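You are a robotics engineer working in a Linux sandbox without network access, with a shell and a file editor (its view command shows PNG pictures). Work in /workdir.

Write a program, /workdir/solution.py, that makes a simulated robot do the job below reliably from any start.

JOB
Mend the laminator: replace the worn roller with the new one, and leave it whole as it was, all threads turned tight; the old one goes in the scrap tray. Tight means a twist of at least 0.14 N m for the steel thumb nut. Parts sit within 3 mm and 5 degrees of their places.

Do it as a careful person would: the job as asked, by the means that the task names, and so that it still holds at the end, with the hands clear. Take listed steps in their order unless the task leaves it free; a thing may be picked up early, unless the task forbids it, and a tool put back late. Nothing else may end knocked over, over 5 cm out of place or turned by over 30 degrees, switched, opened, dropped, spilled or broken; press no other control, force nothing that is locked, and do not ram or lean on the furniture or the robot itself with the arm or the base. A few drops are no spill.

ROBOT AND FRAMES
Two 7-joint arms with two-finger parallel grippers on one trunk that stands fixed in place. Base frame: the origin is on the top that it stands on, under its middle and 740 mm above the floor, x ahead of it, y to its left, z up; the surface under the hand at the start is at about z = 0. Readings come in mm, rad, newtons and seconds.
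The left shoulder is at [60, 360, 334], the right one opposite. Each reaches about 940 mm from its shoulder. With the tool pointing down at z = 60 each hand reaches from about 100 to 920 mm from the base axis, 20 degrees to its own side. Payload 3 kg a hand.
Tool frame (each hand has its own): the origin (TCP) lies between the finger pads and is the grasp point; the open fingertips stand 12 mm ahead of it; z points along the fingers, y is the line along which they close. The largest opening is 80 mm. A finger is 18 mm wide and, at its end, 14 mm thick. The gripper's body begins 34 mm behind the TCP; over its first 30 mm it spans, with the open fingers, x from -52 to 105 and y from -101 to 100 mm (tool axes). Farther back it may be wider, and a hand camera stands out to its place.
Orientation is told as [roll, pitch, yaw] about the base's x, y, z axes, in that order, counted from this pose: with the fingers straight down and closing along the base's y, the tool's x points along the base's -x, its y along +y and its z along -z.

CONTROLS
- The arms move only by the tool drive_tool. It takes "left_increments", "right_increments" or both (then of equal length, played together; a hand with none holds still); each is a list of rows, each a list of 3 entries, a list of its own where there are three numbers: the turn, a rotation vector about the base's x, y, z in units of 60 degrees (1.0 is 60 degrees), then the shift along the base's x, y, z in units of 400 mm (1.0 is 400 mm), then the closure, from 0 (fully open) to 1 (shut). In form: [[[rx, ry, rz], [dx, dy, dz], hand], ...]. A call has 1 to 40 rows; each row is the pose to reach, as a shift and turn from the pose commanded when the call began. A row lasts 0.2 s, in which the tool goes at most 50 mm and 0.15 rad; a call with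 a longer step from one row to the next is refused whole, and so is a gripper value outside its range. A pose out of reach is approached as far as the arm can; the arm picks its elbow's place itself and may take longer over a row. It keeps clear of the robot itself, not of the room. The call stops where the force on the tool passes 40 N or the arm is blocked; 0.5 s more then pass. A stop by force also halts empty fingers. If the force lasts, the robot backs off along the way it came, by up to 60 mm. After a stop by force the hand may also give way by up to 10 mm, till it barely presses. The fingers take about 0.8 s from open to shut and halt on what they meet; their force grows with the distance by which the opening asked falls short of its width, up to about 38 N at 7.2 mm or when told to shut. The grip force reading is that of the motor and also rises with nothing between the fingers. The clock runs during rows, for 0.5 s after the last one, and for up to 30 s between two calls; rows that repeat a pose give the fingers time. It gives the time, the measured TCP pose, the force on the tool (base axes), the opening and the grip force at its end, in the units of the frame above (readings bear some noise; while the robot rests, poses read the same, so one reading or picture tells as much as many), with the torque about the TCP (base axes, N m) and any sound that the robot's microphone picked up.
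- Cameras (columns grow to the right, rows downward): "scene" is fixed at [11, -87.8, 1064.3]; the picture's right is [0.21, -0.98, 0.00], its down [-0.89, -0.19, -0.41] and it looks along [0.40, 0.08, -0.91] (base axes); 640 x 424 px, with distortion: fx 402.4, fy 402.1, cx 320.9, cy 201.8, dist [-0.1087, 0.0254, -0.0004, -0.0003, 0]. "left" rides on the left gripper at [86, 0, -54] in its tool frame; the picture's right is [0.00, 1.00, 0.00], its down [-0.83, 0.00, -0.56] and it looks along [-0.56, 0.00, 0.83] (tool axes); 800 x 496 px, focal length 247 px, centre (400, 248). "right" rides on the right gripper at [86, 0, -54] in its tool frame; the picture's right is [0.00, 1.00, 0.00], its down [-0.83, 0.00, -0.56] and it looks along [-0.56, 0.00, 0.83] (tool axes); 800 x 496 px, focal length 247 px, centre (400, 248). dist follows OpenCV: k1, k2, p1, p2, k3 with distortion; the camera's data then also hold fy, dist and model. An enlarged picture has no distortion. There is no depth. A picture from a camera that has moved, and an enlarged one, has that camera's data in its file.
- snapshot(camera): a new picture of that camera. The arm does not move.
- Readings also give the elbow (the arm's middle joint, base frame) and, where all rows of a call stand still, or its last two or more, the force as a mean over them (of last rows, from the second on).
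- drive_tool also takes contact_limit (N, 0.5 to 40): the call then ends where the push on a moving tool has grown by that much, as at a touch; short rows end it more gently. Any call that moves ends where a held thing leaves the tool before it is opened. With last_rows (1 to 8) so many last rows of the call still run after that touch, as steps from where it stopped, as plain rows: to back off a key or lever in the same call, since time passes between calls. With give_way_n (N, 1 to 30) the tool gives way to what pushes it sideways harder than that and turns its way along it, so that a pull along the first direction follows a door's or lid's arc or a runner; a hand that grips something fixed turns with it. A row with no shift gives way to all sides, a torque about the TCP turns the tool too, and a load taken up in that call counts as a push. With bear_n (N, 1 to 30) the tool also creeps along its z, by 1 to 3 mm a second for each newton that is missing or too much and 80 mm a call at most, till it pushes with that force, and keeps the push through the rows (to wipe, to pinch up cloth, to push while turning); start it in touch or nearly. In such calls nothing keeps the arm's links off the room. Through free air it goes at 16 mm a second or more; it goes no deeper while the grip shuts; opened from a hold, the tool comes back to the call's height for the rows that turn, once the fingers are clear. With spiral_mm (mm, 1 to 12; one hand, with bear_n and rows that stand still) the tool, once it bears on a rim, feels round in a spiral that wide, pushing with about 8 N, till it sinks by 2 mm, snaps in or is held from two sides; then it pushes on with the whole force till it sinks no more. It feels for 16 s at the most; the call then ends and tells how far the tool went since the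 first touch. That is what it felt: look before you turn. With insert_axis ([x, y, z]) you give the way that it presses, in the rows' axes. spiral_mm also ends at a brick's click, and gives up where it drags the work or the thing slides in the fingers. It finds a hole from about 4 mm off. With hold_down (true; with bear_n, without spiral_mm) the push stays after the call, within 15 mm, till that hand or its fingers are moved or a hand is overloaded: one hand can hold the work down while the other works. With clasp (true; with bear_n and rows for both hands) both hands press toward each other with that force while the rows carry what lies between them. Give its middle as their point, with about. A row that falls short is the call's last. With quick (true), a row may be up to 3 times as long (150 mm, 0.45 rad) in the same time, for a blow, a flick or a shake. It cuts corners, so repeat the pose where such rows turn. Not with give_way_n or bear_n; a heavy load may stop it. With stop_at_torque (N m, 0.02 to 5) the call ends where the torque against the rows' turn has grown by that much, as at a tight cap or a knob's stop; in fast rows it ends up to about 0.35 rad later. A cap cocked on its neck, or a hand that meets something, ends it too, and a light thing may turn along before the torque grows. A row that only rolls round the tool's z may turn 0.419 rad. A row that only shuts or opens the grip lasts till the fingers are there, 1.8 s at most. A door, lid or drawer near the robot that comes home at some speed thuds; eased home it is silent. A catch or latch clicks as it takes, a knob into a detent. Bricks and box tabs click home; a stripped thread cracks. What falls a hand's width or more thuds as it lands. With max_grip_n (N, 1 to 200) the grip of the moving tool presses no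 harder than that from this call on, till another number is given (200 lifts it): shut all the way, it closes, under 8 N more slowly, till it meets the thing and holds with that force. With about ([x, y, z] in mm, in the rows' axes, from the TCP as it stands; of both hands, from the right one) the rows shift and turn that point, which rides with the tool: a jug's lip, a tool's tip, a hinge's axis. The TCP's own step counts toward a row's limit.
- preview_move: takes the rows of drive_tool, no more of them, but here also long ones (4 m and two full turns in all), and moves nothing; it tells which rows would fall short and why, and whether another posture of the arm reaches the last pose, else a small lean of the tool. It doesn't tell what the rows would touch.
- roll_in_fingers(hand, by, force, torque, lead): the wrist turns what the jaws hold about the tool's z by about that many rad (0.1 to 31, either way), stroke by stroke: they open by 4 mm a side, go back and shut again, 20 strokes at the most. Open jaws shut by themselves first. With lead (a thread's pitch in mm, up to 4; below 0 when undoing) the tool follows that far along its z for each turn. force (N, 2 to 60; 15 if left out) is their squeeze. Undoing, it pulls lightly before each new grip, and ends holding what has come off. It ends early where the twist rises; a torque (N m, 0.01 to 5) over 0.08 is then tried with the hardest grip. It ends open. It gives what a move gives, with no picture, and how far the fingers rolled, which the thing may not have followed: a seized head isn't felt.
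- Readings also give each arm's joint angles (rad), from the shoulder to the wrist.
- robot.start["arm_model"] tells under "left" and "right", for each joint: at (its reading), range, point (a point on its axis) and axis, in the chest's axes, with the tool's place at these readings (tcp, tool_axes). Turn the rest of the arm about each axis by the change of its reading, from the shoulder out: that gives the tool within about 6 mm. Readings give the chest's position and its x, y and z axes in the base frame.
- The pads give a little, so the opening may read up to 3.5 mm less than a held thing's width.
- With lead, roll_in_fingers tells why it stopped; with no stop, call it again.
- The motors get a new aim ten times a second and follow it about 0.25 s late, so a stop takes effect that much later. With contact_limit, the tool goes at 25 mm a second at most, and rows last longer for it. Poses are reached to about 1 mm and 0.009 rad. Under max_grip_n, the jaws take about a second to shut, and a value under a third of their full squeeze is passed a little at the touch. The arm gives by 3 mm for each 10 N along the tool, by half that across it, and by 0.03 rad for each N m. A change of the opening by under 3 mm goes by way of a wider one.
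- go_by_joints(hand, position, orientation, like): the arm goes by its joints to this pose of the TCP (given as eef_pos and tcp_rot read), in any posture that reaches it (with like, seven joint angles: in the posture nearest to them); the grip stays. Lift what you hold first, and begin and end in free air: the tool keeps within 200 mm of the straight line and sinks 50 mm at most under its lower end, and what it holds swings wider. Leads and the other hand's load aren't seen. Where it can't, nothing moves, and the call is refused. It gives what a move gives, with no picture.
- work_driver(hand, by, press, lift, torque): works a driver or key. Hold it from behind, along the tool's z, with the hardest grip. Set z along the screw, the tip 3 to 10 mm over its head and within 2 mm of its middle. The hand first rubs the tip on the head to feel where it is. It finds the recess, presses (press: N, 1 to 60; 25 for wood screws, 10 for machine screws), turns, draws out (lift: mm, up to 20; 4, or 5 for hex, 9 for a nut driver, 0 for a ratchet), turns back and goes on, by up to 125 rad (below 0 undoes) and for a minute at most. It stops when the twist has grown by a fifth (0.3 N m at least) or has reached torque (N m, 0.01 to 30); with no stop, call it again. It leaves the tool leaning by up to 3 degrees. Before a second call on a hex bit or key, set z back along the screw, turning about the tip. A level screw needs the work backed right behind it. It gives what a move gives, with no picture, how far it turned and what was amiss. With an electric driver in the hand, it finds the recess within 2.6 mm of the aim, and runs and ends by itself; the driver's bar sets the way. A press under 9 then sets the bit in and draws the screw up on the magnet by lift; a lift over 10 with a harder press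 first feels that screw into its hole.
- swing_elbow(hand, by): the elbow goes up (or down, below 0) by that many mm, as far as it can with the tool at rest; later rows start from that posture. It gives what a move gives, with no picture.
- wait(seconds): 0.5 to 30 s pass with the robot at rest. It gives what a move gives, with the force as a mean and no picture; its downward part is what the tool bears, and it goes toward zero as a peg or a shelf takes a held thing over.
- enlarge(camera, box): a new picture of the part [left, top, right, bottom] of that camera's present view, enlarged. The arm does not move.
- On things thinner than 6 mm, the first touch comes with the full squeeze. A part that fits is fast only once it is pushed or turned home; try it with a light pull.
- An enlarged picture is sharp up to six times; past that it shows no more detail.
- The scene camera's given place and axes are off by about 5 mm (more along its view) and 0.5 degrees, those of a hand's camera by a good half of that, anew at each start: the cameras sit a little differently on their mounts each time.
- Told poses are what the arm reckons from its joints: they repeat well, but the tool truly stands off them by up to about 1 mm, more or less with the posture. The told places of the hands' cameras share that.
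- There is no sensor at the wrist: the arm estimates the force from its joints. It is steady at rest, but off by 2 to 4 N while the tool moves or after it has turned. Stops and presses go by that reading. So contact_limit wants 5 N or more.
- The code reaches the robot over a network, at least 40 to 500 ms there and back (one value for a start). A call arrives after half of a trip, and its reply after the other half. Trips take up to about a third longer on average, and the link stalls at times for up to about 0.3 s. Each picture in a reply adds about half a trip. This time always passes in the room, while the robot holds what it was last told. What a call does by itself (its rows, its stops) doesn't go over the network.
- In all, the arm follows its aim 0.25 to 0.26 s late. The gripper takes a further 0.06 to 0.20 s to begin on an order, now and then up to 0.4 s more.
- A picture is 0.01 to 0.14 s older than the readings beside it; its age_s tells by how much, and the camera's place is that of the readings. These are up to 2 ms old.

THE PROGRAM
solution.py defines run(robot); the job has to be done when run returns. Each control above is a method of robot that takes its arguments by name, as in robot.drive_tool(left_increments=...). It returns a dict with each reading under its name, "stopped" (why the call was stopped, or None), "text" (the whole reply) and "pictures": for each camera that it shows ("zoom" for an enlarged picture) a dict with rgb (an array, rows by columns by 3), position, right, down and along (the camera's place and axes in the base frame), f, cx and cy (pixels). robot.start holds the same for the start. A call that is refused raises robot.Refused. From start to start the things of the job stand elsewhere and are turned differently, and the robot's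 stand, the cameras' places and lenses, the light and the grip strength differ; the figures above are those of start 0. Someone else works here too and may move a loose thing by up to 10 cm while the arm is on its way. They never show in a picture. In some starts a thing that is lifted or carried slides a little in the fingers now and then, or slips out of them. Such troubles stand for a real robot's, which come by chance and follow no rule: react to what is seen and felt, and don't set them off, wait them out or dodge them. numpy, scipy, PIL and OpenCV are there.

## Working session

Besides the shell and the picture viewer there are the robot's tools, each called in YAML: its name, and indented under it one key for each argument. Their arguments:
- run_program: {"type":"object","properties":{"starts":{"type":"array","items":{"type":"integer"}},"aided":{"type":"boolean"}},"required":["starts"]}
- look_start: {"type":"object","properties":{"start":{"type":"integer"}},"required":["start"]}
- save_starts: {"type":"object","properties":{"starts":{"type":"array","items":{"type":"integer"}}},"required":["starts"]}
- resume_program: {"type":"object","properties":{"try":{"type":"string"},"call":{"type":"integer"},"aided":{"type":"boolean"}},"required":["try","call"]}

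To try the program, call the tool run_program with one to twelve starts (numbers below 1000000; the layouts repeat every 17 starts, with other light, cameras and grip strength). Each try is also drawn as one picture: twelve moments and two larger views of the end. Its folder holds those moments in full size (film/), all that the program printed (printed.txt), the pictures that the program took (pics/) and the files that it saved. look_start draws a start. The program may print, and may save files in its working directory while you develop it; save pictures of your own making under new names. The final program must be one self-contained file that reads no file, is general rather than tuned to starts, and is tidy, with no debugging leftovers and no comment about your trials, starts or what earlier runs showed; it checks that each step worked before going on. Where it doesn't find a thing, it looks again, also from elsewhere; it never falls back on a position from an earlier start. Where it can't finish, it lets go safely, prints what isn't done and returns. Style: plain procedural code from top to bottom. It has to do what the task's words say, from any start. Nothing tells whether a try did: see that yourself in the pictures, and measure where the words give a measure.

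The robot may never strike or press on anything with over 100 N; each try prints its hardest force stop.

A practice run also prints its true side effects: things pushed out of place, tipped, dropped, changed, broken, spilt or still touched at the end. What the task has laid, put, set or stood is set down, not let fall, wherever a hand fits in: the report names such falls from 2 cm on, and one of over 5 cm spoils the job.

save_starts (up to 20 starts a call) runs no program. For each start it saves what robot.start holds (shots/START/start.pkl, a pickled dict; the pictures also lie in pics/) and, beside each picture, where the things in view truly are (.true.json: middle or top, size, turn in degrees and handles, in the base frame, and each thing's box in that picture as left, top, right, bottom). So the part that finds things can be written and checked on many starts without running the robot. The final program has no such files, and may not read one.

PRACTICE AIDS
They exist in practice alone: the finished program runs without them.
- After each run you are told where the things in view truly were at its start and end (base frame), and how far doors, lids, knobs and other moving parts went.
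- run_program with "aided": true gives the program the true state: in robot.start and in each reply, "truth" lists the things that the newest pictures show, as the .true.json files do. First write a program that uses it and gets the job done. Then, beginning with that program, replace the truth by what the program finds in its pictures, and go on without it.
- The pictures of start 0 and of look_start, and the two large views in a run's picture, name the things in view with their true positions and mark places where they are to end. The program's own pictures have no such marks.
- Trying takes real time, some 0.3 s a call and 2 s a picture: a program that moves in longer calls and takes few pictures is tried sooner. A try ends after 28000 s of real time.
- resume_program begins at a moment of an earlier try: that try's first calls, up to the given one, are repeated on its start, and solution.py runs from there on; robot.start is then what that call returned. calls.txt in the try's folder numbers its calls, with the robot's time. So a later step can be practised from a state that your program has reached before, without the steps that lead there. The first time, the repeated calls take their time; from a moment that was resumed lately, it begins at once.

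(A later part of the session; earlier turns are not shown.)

run_program:
  starts: [180,181,182,183,184,185,186,187,188,189,190,191]

```text
start 180: the program ran to its end; ended at 1455 s after 430 calls; force stops 0; side effects: none; picture: runs/042_start180/film.png
truly, at the start (base frame, mm): roller middle [295.0, -401.0, 19.0], turned -83.0 degrees; pressure bar middle [319.0, -130.0, 101.0], turned -90.0 degrees; steel thumb nut middle [319.0, -32.0, 117.0], turned -90.0 degrees; steel thumb nut middle [319.0, -228.0, 117.0], turned -90.0 degrees; worn roller middle [319.0, -130.0, 75.0], turned -90.0 degrees; scrap top [403.0, 151.0, 4.0], turned -90.0 degrees; leaflet middle [588.0, -259.0, 133.0], turned -78.0 degrees; scrap tray middle [403.0, 151.0, 18.0], turned -90.0 degrees
truly, at the end (base frame, mm): roller middle [319.0, -131.0, 75.0], turned 90.0 degrees; pressure bar middle [320.0, -129.0, 101.0], turned -90.0 degrees; steel thumb nut middle [319.0, -32.0, 117.0], turned 14.0 degrees; steel thumb nut middle [319.0, -228.0, 117.0], turned 106.0 degrees; worn roller middle [405.0, 134.0, 23.0], turned 91.0 degrees; scrap top [404.0, 152.0, 4.0], turned -90.0 degrees
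Trying again: the left hand fell short: stopped in row 7 (left hand): the held thing left the tool; the commanded pose is now the measured one
Trying again: the right hand fell short: stopped in row 7 (right hand): the held thing left the tool; the commanded pose is now the measured one
Done.

start 181: the program ran to its end; ended at 1257 s after 340 calls; force stops 0; side effects: none; picture: runs/042_start181/film.png
truly, at the start (base frame, mm): roller middle [197.0, -73.0, 19.0], turned 106.0 degrees; pressure bar middle [319.0, -130.0, 101.0], turned -90.0 degrees; steel thumb nut middle [319.0, -32.0, 117.0], turned -90.0 degrees; steel thumb nut middle [319.0, -228.0, 117.0], turned -90.0 degrees; worn roller middle [319.0, -130.0, 75.0], turned -90.0 degrees; scrap top [250.0, 155.0, 4.0], turned -54.0 degrees; leaflet middle [620.0, -61.0, 133.0], turned -97.0 degrees
truly, at the end (base frame, mm): roller middle [319.0, -129.0, 75.0], turned -90.0 degrees; pressure bar middle [318.0, -129.0, 101.0], turned -90.0 degrees; steel thumb nut middle [319.0, -32.0, 117.0], turned 44.0 degrees; steel thumb nut middle [319.0, -228.0, 117.0], turned -171.0 degrees; worn roller middle [258.0, 143.0, 23.0], turned -54.0 degrees; scrap top [250.0, 156.0, 4.0], turned -54.0 degrees
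Done.

start 182: the program ran to its end; ended at 1403 s after 364 calls; force stops 0; side effects: none; picture: runs/042_start182/film.png
truly, at the start (base frame, mm): roller middle [212.0, -525.0, 19.0], turned 18.0 degrees; pressure bar middle [319.0, -230.0, 101.0], turned -90.0 degrees; steel thumb nut middle [319.0, -132.0, 117.0], turned -90.0 degrees; steel thumb nut middle [319.0, -328.0, 117.0], turned -90.0 degrees; worn roller middle [319.0, -230.0, 75.0], turned -90.0 degrees; scrap top [213.0, -13.0, 4.0], turned -124.0 degrees; leaflet middle [602.0, -276.0, 133.0], turned -73.0 degrees
truly, at the end (base frame, mm): roller middle [319.0, -230.0, 75.0], turned 90.0 degrees; pressure bar middle [319.0, -229.0, 101.0], turned -91.0 degrees; steel thumb nut middle [319.0, -132.0, 117.0], turned -91.0 degrees; steel thumb nut middle [319.0, -328.0, 117.0], turned -44.0 degrees; worn roller middle [221.0, 4.0, 23.0], turned -123.0 degrees; scrap top [213.0, -13.0, 4.0], turned -124.0 degrees
Done.

start 183: the program ran to its end; ended at 1356 s after 334 calls; force stops 0; side effects: none; picture: runs/042_start183/film.png
truly, at the start (base frame, mm): roller middle [382.0, -363.0, 19.0], turned -20.0 degrees; pressure bar middle [319.0, -130.0, 101.0], turned -90.0 degrees; steel thumb nut middle [319.0, -32.0, 117.0], turned -90.0 degrees; steel thumb nut middle [319.0, -228.0, 117.0], turned -90.0 degrees; worn roller middle [319.0, -130.0, 75.0], turned -90.0 degrees; scrap top [219.0, 150.0, 4.0], turned -91.0 degrees; leaflet middle [537.0, -66.0, 133.0], turned -75.0 degrees
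truly, at the end (base frame, mm): roller middle [319.0, -130.0, 75.0], turned 90.0 degrees; pressure bar middle [319.0, -129.0, 101.0], turned -91.0 degrees; steel thumb nut middle [319.0, -32.0, 117.0], turned -136.0 degrees; steel thumb nut middle [319.0, -228.0, 117.0], turned -121.0 degrees; worn roller middle [219.0, 168.0, 23.0], turned -90.0 degrees; scrap top [219.0, 151.0, 4.0], turned -91.0 degrees
Done.

start 184: the program ran to its end; ended at 1228 s after 333 calls; force stops 1, the hardest at 40 N; side effects: none; picture: runs/042_start184/film.png
truly, at the start (base frame, mm): roller middle [298.0, -491.0, 19.0], turned 135.0 degrees; pressure bar middle [319.0, -130.0, 101.0], turned -90.0 degrees; steel thumb nut middle [319.0, -32.0, 117.0], turned -90.0 degrees; steel thumb nut middle [319.0, -228.0, 117.0], turned -90.0 degrees; worn roller middle [319.0, -130.0, 75.0], turned -90.0 degrees; scrap top [184.0, 143.0, 4.0], turned -105.0 degrees; leaflet middle [536.0, -130.0, 133.0], turned -75.0 degrees
truly, at the end (base frame, mm): roller middle [319.0, -130.0, 75.0], turned 90.0 degrees; pressure bar middle [319.0, -131.0, 101.0], turned -89.0 degrees; steel thumb nut middle [319.0, -32.0, 117.0], turned -58.0 degrees; steel thumb nut middle [319.0, -228.0, 117.0], turned 14.0 degrees; worn roller middle [187.0, 160.0, 23.0], turned -105.0 degrees; scrap top [184.0, 143.0, 4.0], turned -105.0 degrees
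Done.

start 185: the program ran to its end; ended at 1516 s after 458 calls; force stops 0; side effects: none; picture: runs/042_start185/film.png
truly, at the start (base frame, mm): roller middle [341.0, -396.0, 19.0], turned -58.0 degrees; pressure bar middle [319.0, -30.0, 101.0], turned -90.0 degrees; steel thumb nut middle [319.0, 68.0, 117.0], turned -90.0 degrees; steel thumb nut middle [319.0, -128.0, 117.0], turned -90.0 degrees; worn roller middle [319.0, -30.0, 75.0], turned -90.0 degrees; scrap top [268.0, 236.0, 4.0], turned -73.0 degrees; leaflet middle [551.0, 10.0, 133.0], turned -105.0 degrees
truly, at the end (base frame, mm): roller middle [319.0, -30.0, 75.0], turned -90.0 degrees; pressure bar middle [320.0, -29.0, 101.0], turned -90.0 degrees; steel thumb nut middle [319.0, 68.0, 117.0], turned 134.0 degrees; steel thumb nut middle [319.0, -128.0, 117.0], turned -79.0 degrees; worn roller middle [271.0, 219.0, 23.0], turned -73.0 degrees; scrap top [268.0, 236.0, 4.0], turned -73.0 degrees
Trying again: the right hand fell short: stopped in row 9 (right hand): the held thing left the tool; the commanded pose is now the measured one
Done.

start 186: the program ran to its end; ended at 1174 s after 316 calls; force stops 0; side effects: none; picture: runs/042_start186/film.png
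truly, at the start (base frame, mm): roller middle [340.0, -419.0, 19.0], turned -50.0 degrees; pressure bar middle [319.0, -130.0, 101.0], turned -90.0 degrees; steel thumb nut middle [319.0, -32.0, 117.0], turned -90.0 degrees; steel thumb nut middle [319.0, -228.0, 117.0], turned -90.0 degrees; worn roller middle [319.0, -130.0, 75.0], turned -90.0 degrees; scrap top [175.0, 128.0, 4.0], turned -75.0 degrees; leaflet middle [623.0, -182.0, 133.0], turned -94.0 degrees
truly, at the end (base frame, mm): roller middle [319.0, -131.0, 75.0], turned -90.0 degrees; pressure bar middle [320.0, -129.0, 101.0], turned -90.0 degrees; steel thumb nut middle [319.0, -32.0, 117.0], turned -136.0 degrees; steel thumb nut middle [319.0, -228.0, 117.0], turned -123.0 degrees; worn roller middle [173.0, 142.0, 23.0], turned -75.0 degrees; scrap top [175.0, 129.0, 4.0], turned -75.0 degrees
Done.

start 187: the program ran to its end; ended at 1221 s after 313 calls; force stops 0; side effects: none; picture: runs/042_start187/film.png
truly, at the start (base frame, mm): roller middle [291.0, -353.0, 19.0], turned -47.0 degrees; pressure bar middle [319.0, -80.0, 101.0], turned -90.0 degrees; steel thumb nut middle [319.0, 18.0, 117.0], turned -90.0 degrees; steel thumb nut middle [319.0, -178.0, 117.0], turned -90.0 degrees; worn roller middle [319.0, -80.0, 75.0], turned -90.0 degrees; scrap top [226.0, 176.0, 4.0], turned -113.0 degrees; leaflet middle [637.0, -111.0, 133.0], turned -98.0 degrees
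truly, at the end (base frame, mm): roller middle [319.0, -80.0, 75.0], turned 90.0 degrees; pressure bar middle [320.0, -79.0, 101.0], turned -90.0 degrees; steel thumb nut middle [319.0, 18.0, 117.0], turned -77.0 degrees; steel thumb nut middle [319.0, -178.0, 117.0], turned -106.0 degrees; worn roller middle [221.0, 161.0, 23.0], turned -113.0 degrees; scrap top [226.0, 176.0, 4.0], turned -113.0 degrees
Done.

start 188: the program ran to its end; ended at 1332 s after 372 calls; force stops 0; side effects: none; picture: runs/042_start188/film.png
truly, at the start (base frame, mm): roller middle [152.0, 13.0, 19.0], turned 87.0 degrees; pressure bar middle [319.0, 70.0, 101.0], turned -90.0 degrees; steel thumb nut middle [319.0, 168.0, 117.0], turned -90.0 degrees; steel thumb nut middle [319.0, -28.0, 117.0], turned -90.0 degrees; worn roller middle [319.0, 70.0, 75.0], turned -90.0 degrees; scrap top [233.0, 291.0, 4.0], turned -119.0 degrees; leaflet middle [608.0, 92.0, 133.0], turned -107.0 degrees; scrap tray middle [233.0, 291.0, 18.0], turned -119.0 degrees
truly, at the end (base frame, mm): roller middle [319.0, 70.0, 75.0], turned -90.0 degrees; pressure bar middle [319.0, 70.0, 101.0], turned -90.0 degrees; steel thumb nut middle [319.0, 168.0, 117.0], turned 76.0 degrees; steel thumb nut middle [319.0, -28.0, 117.0], turned 56.0 degrees; worn roller middle [241.0, 305.0, 23.0], turned -141.0 degrees; scrap top [234.0, 292.0, 4.0], turned -119.0 degrees
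Trying again: the right arm was stopped on its way: stopped (right hand): the held thing left the tool; the commanded pose is now the measured one
Trying again: the bar was not brought down
Trying again: the new roller has left the fingers
Done.

start 189: the program ran to its end; ended at 1261 s after 321 calls; force stops 0; side effects: none; picture: runs/042_start189/film.png
truly, at the start (base frame, mm): roller middle [162.0, -67.0, 19.0], turned 85.0 degrees; pressure bar middle [319.0, -30.0, 101.0], turned -90.0 degrees; steel thumb nut middle [319.0, 68.0, 117.0], turned -90.0 degrees; steel thumb nut middle [319.0, -128.0, 117.0], turned -90.0 degrees; worn roller middle [319.0, -30.0, 75.0], turned -90.0 degrees; scrap top [249.0, 176.0, 4.0], turned 16.0 degrees; leaflet middle [549.0, 42.0, 133.0], turned -90.0 degrees; scrap tray middle [249.0, 176.0, 18.0], turned 16.0 degrees
truly, at the end (base frame, mm): roller middle [319.0, -29.0, 75.0], turned 90.0 degrees; pressure bar middle [319.0, -30.0, 101.0], turned -89.0 degrees; steel thumb nut middle [319.0, 68.0, 117.0], turned -33.0 degrees; steel thumb nut middle [319.0, -128.0, 117.0], turned -77.0 degrees; worn roller middle [235.0, 171.0, 23.0], turned 174.0 degrees; scrap top [249.0, 176.0, 4.0], turned 16.0 degrees
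Done.

start 190: the program ran to its end; ended at 1204 s after 318 calls; force stops 0; side effects: none; picture: runs/042_start190/film.png
truly, at the start (base frame, mm): roller middle [305.0, -397.0, 19.0], turned 162.0 degrees; pressure bar middle [319.0, -130.0, 101.0], turned -90.0 degrees; steel thumb nut middle [319.0, -32.0, 117.0], turned -90.0 degrees; steel thumb nut middle [319.0, -228.0, 117.0], turned -90.0 degrees; worn roller middle [319.0, -130.0, 75.0], turned -90.0 degrees; scrap top [198.0, 149.0, 4.0], turned -56.0 degrees; leaflet middle [607.0, -126.0, 133.0], turned -108.0 degrees
truly, at the end (base frame, mm): roller middle [319.0, -131.0, 75.0], turned -90.0 degrees; pressure bar middle [319.0, -129.0, 101.0], turned -90.0 degrees; steel thumb nut middle [319.0, -32.0, 117.0], turned 134.0 degrees; steel thumb nut middle [319.0, -228.0, 117.0], turned 44.0 degrees; worn roller middle [207.0, 137.0, 23.0], turned -56.0 degrees; scrap top [198.0, 150.0, 4.0], turned -56.0 degrees
Done.

start 191: the program ran to its end; ended at 1253 s after 340 calls; force stops 0; side effects: none; picture: runs/042_start191/film.png
truly, at the start (base frame, mm): roller middle [113.0, -184.0, 19.0], turned -59.0 degrees; pressure bar middle [269.0, -180.0, 101.0], turned -90.0 degrees; steel thumb nut middle [269.0, -82.0, 117.0], turned -90.0 degrees; steel thumb nut middle [269.0, -278.0, 117.0], turned -90.0 degrees; worn roller middle [269.0, -180.0, 75.0], turned -90.0 degrees; scrap top [159.0, 122.0, 4.0], turned -91.0 degrees; leaflet middle [479.0, -152.0, 133.0], turned -76.0 degrees
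truly, at the end (base frame, mm): roller middle [269.0, -180.0, 75.0], turned 90.0 degrees; pressure bar middle [269.0, -180.0, 101.0], turned -89.0 degrees; steel thumb nut middle [269.0, -82.0, 117.0], turned -14.0 degrees; steel thumb nut middle [269.0, -278.0, 117.0], turned -47.0 degrees; worn roller middle [159.0, 139.0, 23.0], turned -91.0 degrees; scrap top [159.0, 122.0, 4.0], turned -91.0 degrees
Done.
```

```bash
cd /workdir; cmp solution.py old/final_3.py && echo same; wc -l solution.py; ls runs | tail -15; ls runs/042_start184 runs/042_start184/film
```

```text
same
1481 solution.py
039_start177
040_start174
041_start174
042_start180
042_start181
042_start182
042_start183
042_start184
042_start185
042_start186
042_start187
042_start188
042_start189
042_start190
042_start191
runs/042_start184:
calls.txt
film
film.png
pics
printed.txt
solution.py

runs/042_start184/film:
00_0s.png
01_21s.png
02_49s.png
03_69s.png
04_91s.png
05_251s.png
06_422s.png
07_573s.png
08_671s.png
09_791s.png
10_1041s.png
11_1228s.png
```

```bash
cd /workdir; cat runs/042_start184/printed.txt; echo ------; cat runs/042_start188/printed.txt; echo -----; cat runs/042_start180/printed.txt; echo ----; cat runs/042_start185/printed.txt; grep -n -i "force" runs/042_start184/calls.txt | head; head -5 runs/042_start184/calls.txt
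```

```text
Done.
------
Trying again: the right arm was stopped on its way: stopped (right hand): the held thing left the tool; the commanded pose is now the measured one
Trying again: the bar was not brought down
Trying again: the new roller has left the fingers
Done.
-----
Trying again: the left hand fell short: stopped in row 7 (left hand): the held thing left the tool; the commanded pose is now the measured one
Trying again: the right hand fell short: stopped in row 7 (right hand): the held thing left the tool; the commanded pose is now the measured one
Done.
----
Trying again: the right hand fell short: stopped in row 9 (right hand): the held thing left the tool; the commanded pose is now the measured one
Done.
1 1.5 s drive_tool
2 3.3 s go_by_joints
3 4.7 s go_by_joints
4 5.6 s drive_tool
5 7.5 s go_by_joints
```

View /workdir/runs/042_start184/film.png

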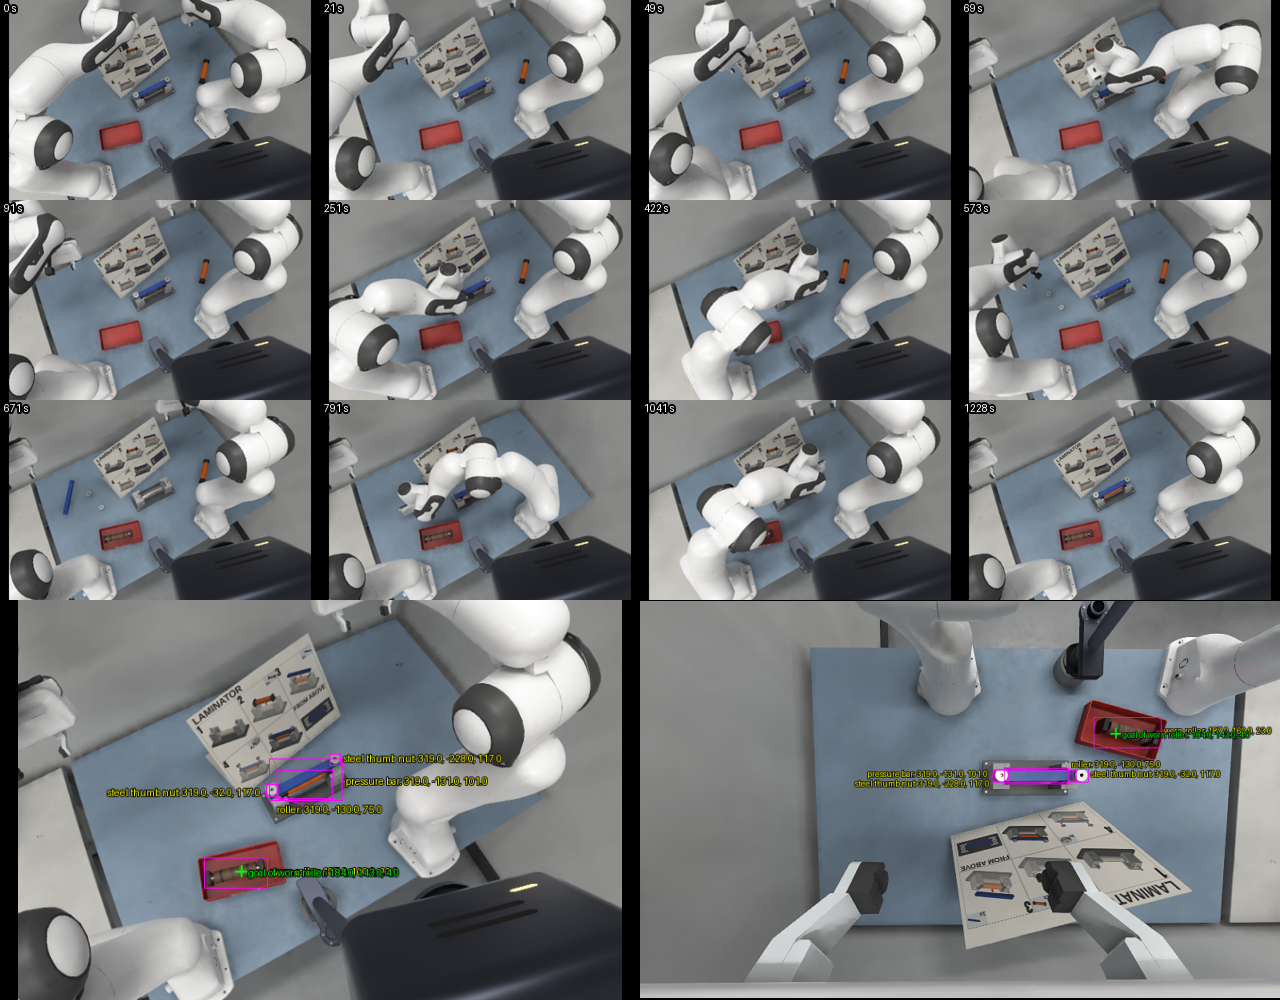

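View /workdir/runs/042_start188/film.png

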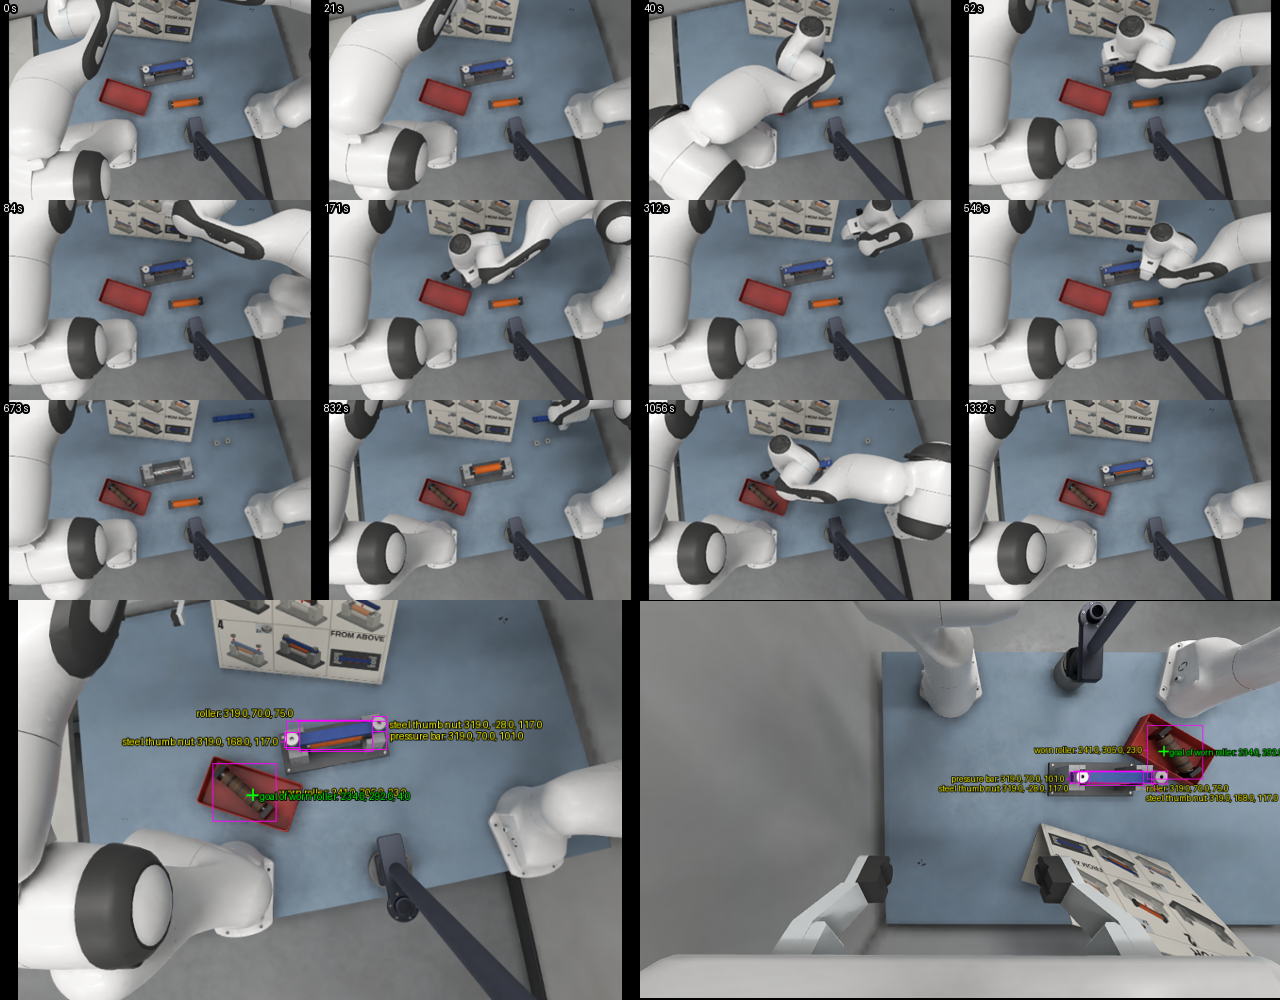

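```bash
cd /workdir; python3 - <<'E'
from PIL import Image, ImageDraw
ss=[180,181,182,183,185,186,187,189,190,191]
W=Image.new('RGB',(640*3,400*4))
for i,s in enumerate(ss):
    im=Image.open(f'runs/042_start{s}/film.png').convert('RGB').crop((0,600,640,1000))
    ImageDraw.Draw(im).text((25,5),str(s),fill=(255,255,0))
    W.paste(im,((i%3)*640,(i//3)*400))
W.save('ends042.png')
E
sed -n 1,260p solution.py
```

```text
"""Mend the laminator: undo its two thumb nuts, lift off the pressure bar, put the worn roller in the scrap tray,
seat the new roller and the bar, and turn both nuts tight.

The hands' cameras find each thing by its colour and fit its outline. Every step looks first, is checked by sight or
by feel, and is tried again if it did not work. Lengths are in mm, in the base frame; a pose is a place p and axes R.
"""
from itertools import chain, product

import cv2
import numpy as np
from scipy import ndimage
from scipy.optimize import least_squares
from scipy.sparse import csr_matrix
from scipy.sparse.csgraph import dijkstra
from scipy.spatial import cKDTree
from scipy.spatial.distance import cdist
from scipy.spatial.transform import Rotation as Rot

HANDS = ('left', 'right')
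UP = np.array([0.0, 0.0, 1.0])
DOWN = np.diag([-1.0, 1.0, -1.0])
RNG = np.random.default_rng(1)

# The arm's links (mm); balls that cover the forearm [share of its length, shift to the side, radius], and balls
# that cover the hand [x, y, z, radius] in its tool frame.
UPPER = np.array([82.5, 0.0, 316.0])
FORE = np.array([-82.5, 0.0, 384.0])
HAND = np.array([-88.0, 0.0, 207.0])
ARM_BALLS = np.array([[0, 0, 75], [0.25, 0, 65], [0.5, 20, 60], [0.75, 75, 52], [1, 80, 60], [1, 0, 62]])
HAND_BALLS = np.array([[0, 0, -240, 48], [0, 0, -180, 50], [0, 0, -120, 50], [-20, 0, -64, 32], [-42, 0, -52, 12],
                       [45, 0, -64, 30], [84, 0, -58, 24], [0, 36, -64, 33], [0, -36, -64, 33], [0, 76, -62, 32],
                       [0, -76, -62, 32], [0, 74, -88, 31], [0, -74, -88, 31], [0, 46, -6, 18], [0, -46, -6, 18]], float)
JOINT_WEIGHT = np.array([1, 1, 1, 1, 0.8, 0.8, 0.4])

# The map of the bench: cells of CELL mm, rows along x and columns along y. Loose things are about LOW mm high.
CELL, LOW = 8.0, 32.0
MAP_X, MAP_Y = np.meshgrid(np.arange(-120, 900, CELL), np.arange(-1000, 900, CELL), indexing='ij')
MAP = np.stack([MAP_X, MAP_Y, 0 * MAP_X], -1)

# All that is known so far: the arms' state, the map and where the things are.
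S = {}


class Trouble(Exception):
    """A step did not work."""


# ---------------------------------------------------------------- geometry and the arms

def rot_y(a):
    c, s, o = np.cos(a), np.sin(a), np.zeros_like(a, float)
    return np.moveaxis(np.array([[c, o, s], [o, o + 1, o], [-s, o, c]]), (0, 1), (-2, -1))


def rot_z(a):
    c, s, o = np.cos(a), np.sin(a), np.zeros_like(a, float)
    return np.moveaxis(np.array([[c, -s, o], [s, c, o], [o, o, o + 1]]), (0, 1), (-2, -1))


def turn(vector):
    return Rot.from_rotvec(vector).as_matrix()


def turn_of(R):
    return Rot.from_matrix(R).as_rotvec()


def norm(v):
    return np.linalg.norm(v, axis=-1)


def heading(v):
    return np.arctan2(v[1], v[0])


def level(R):
    return rot_z(heading(R[:, 0]))


def tool_axes(yaw, lean=0.0, tilt=0.0):
    """The tool pointing down, its camera on the side opposite to yaw and raised by lean, and tilted sideways."""
    return rot_z(yaw) @ turn([tilt, 0, 0]) @ DOWN @ rot_y(lean)


def gap_to_segment(points, a, b):
    t = np.clip(((points - a) * (b - a)).sum(-1) / (((b - a) ** 2).sum(-1) + 1e-9), 0, 1)
    return norm(points - a - t[..., None] * (b - a))


def note(reply):
    """Keep the arms' readings from a reply."""
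    for hand in HANDS:
        if hand + '_eef_pos' in reply:
            S[hand].update(p=np.array(reply[hand + '_eef_pos'], float), q=np.array(reply[hand + '_joint angles'], float),
                           R=Rot.from_euler('xyz', reply[hand + '_tcp_rot']).as_matrix() @ DOWN,
                           width=reply[hand + '_width'])
    return reply


def read_arms(start):
    for hand, model in start['arm_model'].items():
        side = np.sign(model['axis'][0][2])
        S[hand] = dict(shoulder=np.add(start['chest position'], model['point'][0]), range=np.array(model['range']).T,
                       signs=np.array([side, 1, side, 1, side, 1, side]), closure=0.0, holds=None,
                       mount=np.zeros(6), bench_tones=np.zeros(3, np.float32))
    note(start)


def forward(hand, q):
    """TCP, tool axes, elbow, wrist and the side to which the forearm bulges, for joint angles q."""
    a = np.moveaxis(q * S[hand]['signs'], -1, 0)
    R3 = rot_z(a[0]) @ rot_y(a[1]) @ rot_z(a[2])
    R4 = R3 @ rot_y(a[3])
    R6 = R4 @ rot_z(a[4]) @ rot_y(a[5])
    elbow = S[hand]['shoulder'] + R3 @ UPPER
    wrist = elbow + R4 @ FORE
    return wrist + R6 @ HAND, R6 @ rot_z(a[6]), elbow, wrist, R6[..., 1] * S[hand]['signs'][0]


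def postures(hand, p, R, n=800):
    """Joint angles that reach a pose (or n poses), tried at n angles of the last joint."""
    arm = S[hand]
    a7 = np.linspace(*arm['range'][:, 6], n) * arm['signs'][6]
    swivel, flip = np.resize([1, 1, -1, -1], n), np.resize([1, -1], n)
    R6 = R @ rot_z(-a7)
    d = p - R6 @ HAND - arm['shoulder']
    lu, lf = norm(UPPER), norm(FORE)
    with np.errstate(invalid='ignore'):
        a4 = (np.arccos((norm(d) ** 2 - lu ** 2 - lf ** 2) / (2 * lu * lf))
              + np.arcsin(UPPER[0] / lu) - np.arcsin(FORE[0] / lf))
        v = rot_y(-a4) @ UPPER + FORE
        dx, dz = (d * R6[:, :, 0]).sum(1), (d * R6[:, :, 2]).sum(1)
        a6 = np.arctan2(-dx, dz) + swivel * np.arccos(v[:, 2] / np.hypot(dx, dz))
    R5 = R6 @ rot_y(-a6)
    e = np.einsum('nij,ni->nj', R5, d) * np.sign(v[:, :1])
    a5 = -np.arctan2(e[:, 1], e[:, 0])
    R3 = R5 @ rot_z(-a5) @ rot_y(-a4)
    a1 = np.arctan2(flip * R3[:, 1, 2], flip * R3[:, 0, 2])
    a2 = flip * np.arccos(np.clip(R3[:, 2, 2], -1, 1))
    a3 = np.arctan2(flip * R3[:, 2, 1], -flip * R3[:, 2, 0])
    q = np.stack([a1, a2, a3, a4, a5, (a6 + 2) % (2 * np.pi) - 2, a7], 1) * arm['signs']
    return q[((q > arm['range'][0]) & (q < arm['range'][1])).all(1)]


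# ---------------------------------------------------------------- planning and moving

def distances(heights):
    """From heights over the map, the distance to the nearest obstacle everywhere above it."""
    return CELL * ndimage.distance_transform_edt((np.arange(0, 800, CELL) > heights[..., None]) | (heights[..., None] == 0))


def read_map(values, points):
    cells = np.moveaxis(points - MAP[0, 0], -1, 0)[:values.ndim] / CELL
    return ndimage.map_coordinates(values, cells, order=1, mode='nearest')


def balls(hand, q):
    """Middles and radii of balls that cover the arm, its hand and its load, from the elbow on."""
    p, R, elbow, wrist, side = forward(hand, q)
    own = HAND_BALLS if S[hand]['holds'] is None else np.r_[HAND_BALLS, S[hand]['load']]
    forearm = elbow[:, None] + ARM_BALLS[:, :2] @ np.stack([wrist - elbow, side], 1)
    middles = np.concatenate([forearm, p[:, None] + own[:, :3] @ R.transpose(0, 2, 1)], 1)
    return middles, np.r_[ARM_BALLS[:, 2], own[:, 3]]


def stand(hand, q):
    """Rods (two ends and a radius) that cover an arm's column and shoulder, with the margin that the robot keeps."""
    shoulder, axle = S[hand]['shoulder'], 65 * rot_z(q[:, 0] * S[hand]['signs'][0])[:, None, :, 1]
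    return [(shoulder * [1, 1, 0], shoulder - 100 * UP, 97), (shoulder - axle, shoulder + axle, 66)]


def robot_gap(hand, q, middles, radii):
    """Least distance from these balls to the robot's stand, its camera post and the other arm."""
    other = HANDS[hand == 'left']
    theirs, their_radii = balls(other, S[other]['q'][None])
    rods = stand(hand, q) + stand(other, S[other]['q'][None])
    rods += [(S[other]['shoulder'], theirs[0, 0], 80), (0 * UP, np.array([-20, 0, 1000.0]), 30)]
    fixed = np.min([gap_to_segment(middles[:, 2:], a, b) - r for a, b, r in rods], 0) - radii[2:]
    moving = (cdist(middles.reshape(-1, 3), theirs[0]) - their_radii).min(1).reshape(len(q), len(radii)) - radii - 10
    return np.minimum(fixed.min(1), moving.min(1))


def clearance(hand, q):
    """For each posture, the least distance of the arm and its load from the room and the rest of the robot."""
    if len(q) > 2000:
        return np.concatenate([clearance(hand, q[k:k + 2000]) for k in range(0, len(q), 2000)])
    middles, radii = balls(hand, q)
    room = np.minimum(read_map(S['room'], middles), middles[..., 2] - LOW) - radii
    return np.minimum(room.min(1), robot_gap(hand, q, middles, radii))


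def awkwardness(hand, q):
    """A cost for postures near a joint's end or the robot itself, twisted, or with a low or wide elbow."""
    arm = S[hand]
    spare = np.minimum(q - arm['range'][0], arm['range'][1] - q)
    middles, radii = balls(hand, q)
    elbow = middles[:, 0]
    return (np.maximum(0, 1 - spare / [0.5, 0.4, 0.5, 0.25, 0.4, 0.3, 0.6]) ** 2 @ [4, 4, 4, 30, 4, 4, 6]
            + (np.maximum(0, 50 - robot_gap(hand, q, middles, radii)) / 25) ** 2 + 0.3 * q[:, 2] ** 2 + 0.4 * q[:, 4] ** 2
            + (np.maximum(0, 560 - elbow[:, 2]) / 80) ** 2
            + (np.maximum(0, np.abs(elbow[:, 1]) - abs(arm['shoulder'][1]) - 100) / 50) ** 2)


def straight_is_clear(hand, qa, qb):
    """Whether all joints can go evenly from qa to qb, with the tool near a straight line and about upright."""
    q = np.linspace(qa, qb, 9 + int(np.abs(qb - qa).max() / 0.05))
    p, R = forward(hand, q)[:2]
    gap = clearance(hand, q)
    return (gap.min() > min(22, gap[0], gap[-1]) - 2 and R[:, 2, 2].max() < max(-0.88, R[0, 2, 2], R[-1, 2, 2]) + 0.02
            and gap_to_segment(p, p[0], p[-1]).max() < 80 and p[:, 2].min() > min(p[0, 2], p[-1, 2]) - 20)


def roomy(hand, q):
    """Which postures may be passed on the way: clear of everything, and with the tool about upright."""
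    return (clearance(hand, q) > 24) & (forward(hand, q)[1][:, 2, 2] < -0.88)


def goal_postures(hand, goals):
    """Postures for goals (place, axes, place to go on to or None, cost), with their costs and goal numbers."""
    found = [np.zeros((0, 9))]
    for k, (p, R, onward, extra) in enumerate(goals):
        if extra > 60:
            continue
        q = postures(hand, p, R, 400)
        q = q[(q[:, 3] < 2.89) & (clearance(hand, q) > 4)]
        cost = awkwardness(hand, q) + extra
        if onward is not None:
            then = postures(hand, onward, R, 400)
            step = cdist(q * JOINT_WEIGHT, then * JOINT_WEIGHT, 'sqeuclidean')
            gap = (read_map(S['room'], balls(hand, then)[0][:, :len(ARM_BALLS)]) - ARM_BALLS[:, 2]).min(1)
            cost += (8 * step + awkwardness(hand, then) + (np.maximum(0, 35 - gap) / 5) ** 2).min(1, initial=np.inf)
        found.append(np.c_[q, cost, np.full(len(q), k)][cost < min(60, cost.min(initial=60) + 6)])
    found = np.concatenate(found)
    return found[:, :7], found[:, 7], found[:, 8].astype(int)


def least_cost(hand, goals):
    return goal_postures(hand, goals)[1].min(initial=np.inf)


def way_points(hand, ends):
    """Random roomy postures round the present one and the ends, some of them close to the present one."""
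    here, n = S[hand]['q'], 30000
    places = np.r_[S[hand]['p'][None], forward(hand, ends)[0]]
    p = RNG.uniform(places.min(0) - [130, 160, 0], places.max(0) + [160, 160, 90], (n, 3))
    q = postures(hand, p, turn(RNG.normal(0, 0.14, (n, 3))) @ tool_axes(RNG.uniform(-np.pi, np.pi, n)), n)
    q = q[(q[:, 3] < 2.85) & roomy(hand, q)]
    q = np.r_[here[None], q[awkwardness(hand, q) < 9]]
    close = here + RNG.uniform(0, 0.3, (1000, 1)) * (q[RNG.integers(len(q), size=1000)] - here)
    return q, close[roomy(hand, close)][:100]


def nearest_links(nodes, among, count):
    """Pairs of numbers that join each node to its nearest ones among some of them."""
    near = cKDTree(nodes[among] * JOINT_WEIGHT).query(nodes * JOINT_WEIGHT, np.arange(min(count, len(among))) + 1)[1]
    return np.c_[np.repeat(np.arange(len(nodes)), near.shape[1]), among[near.ravel()]]


def find_way(hand, ends, end_costs):
    """The cheapest clear chain of postures from the present one to one of the ends, and that end's number."""
```

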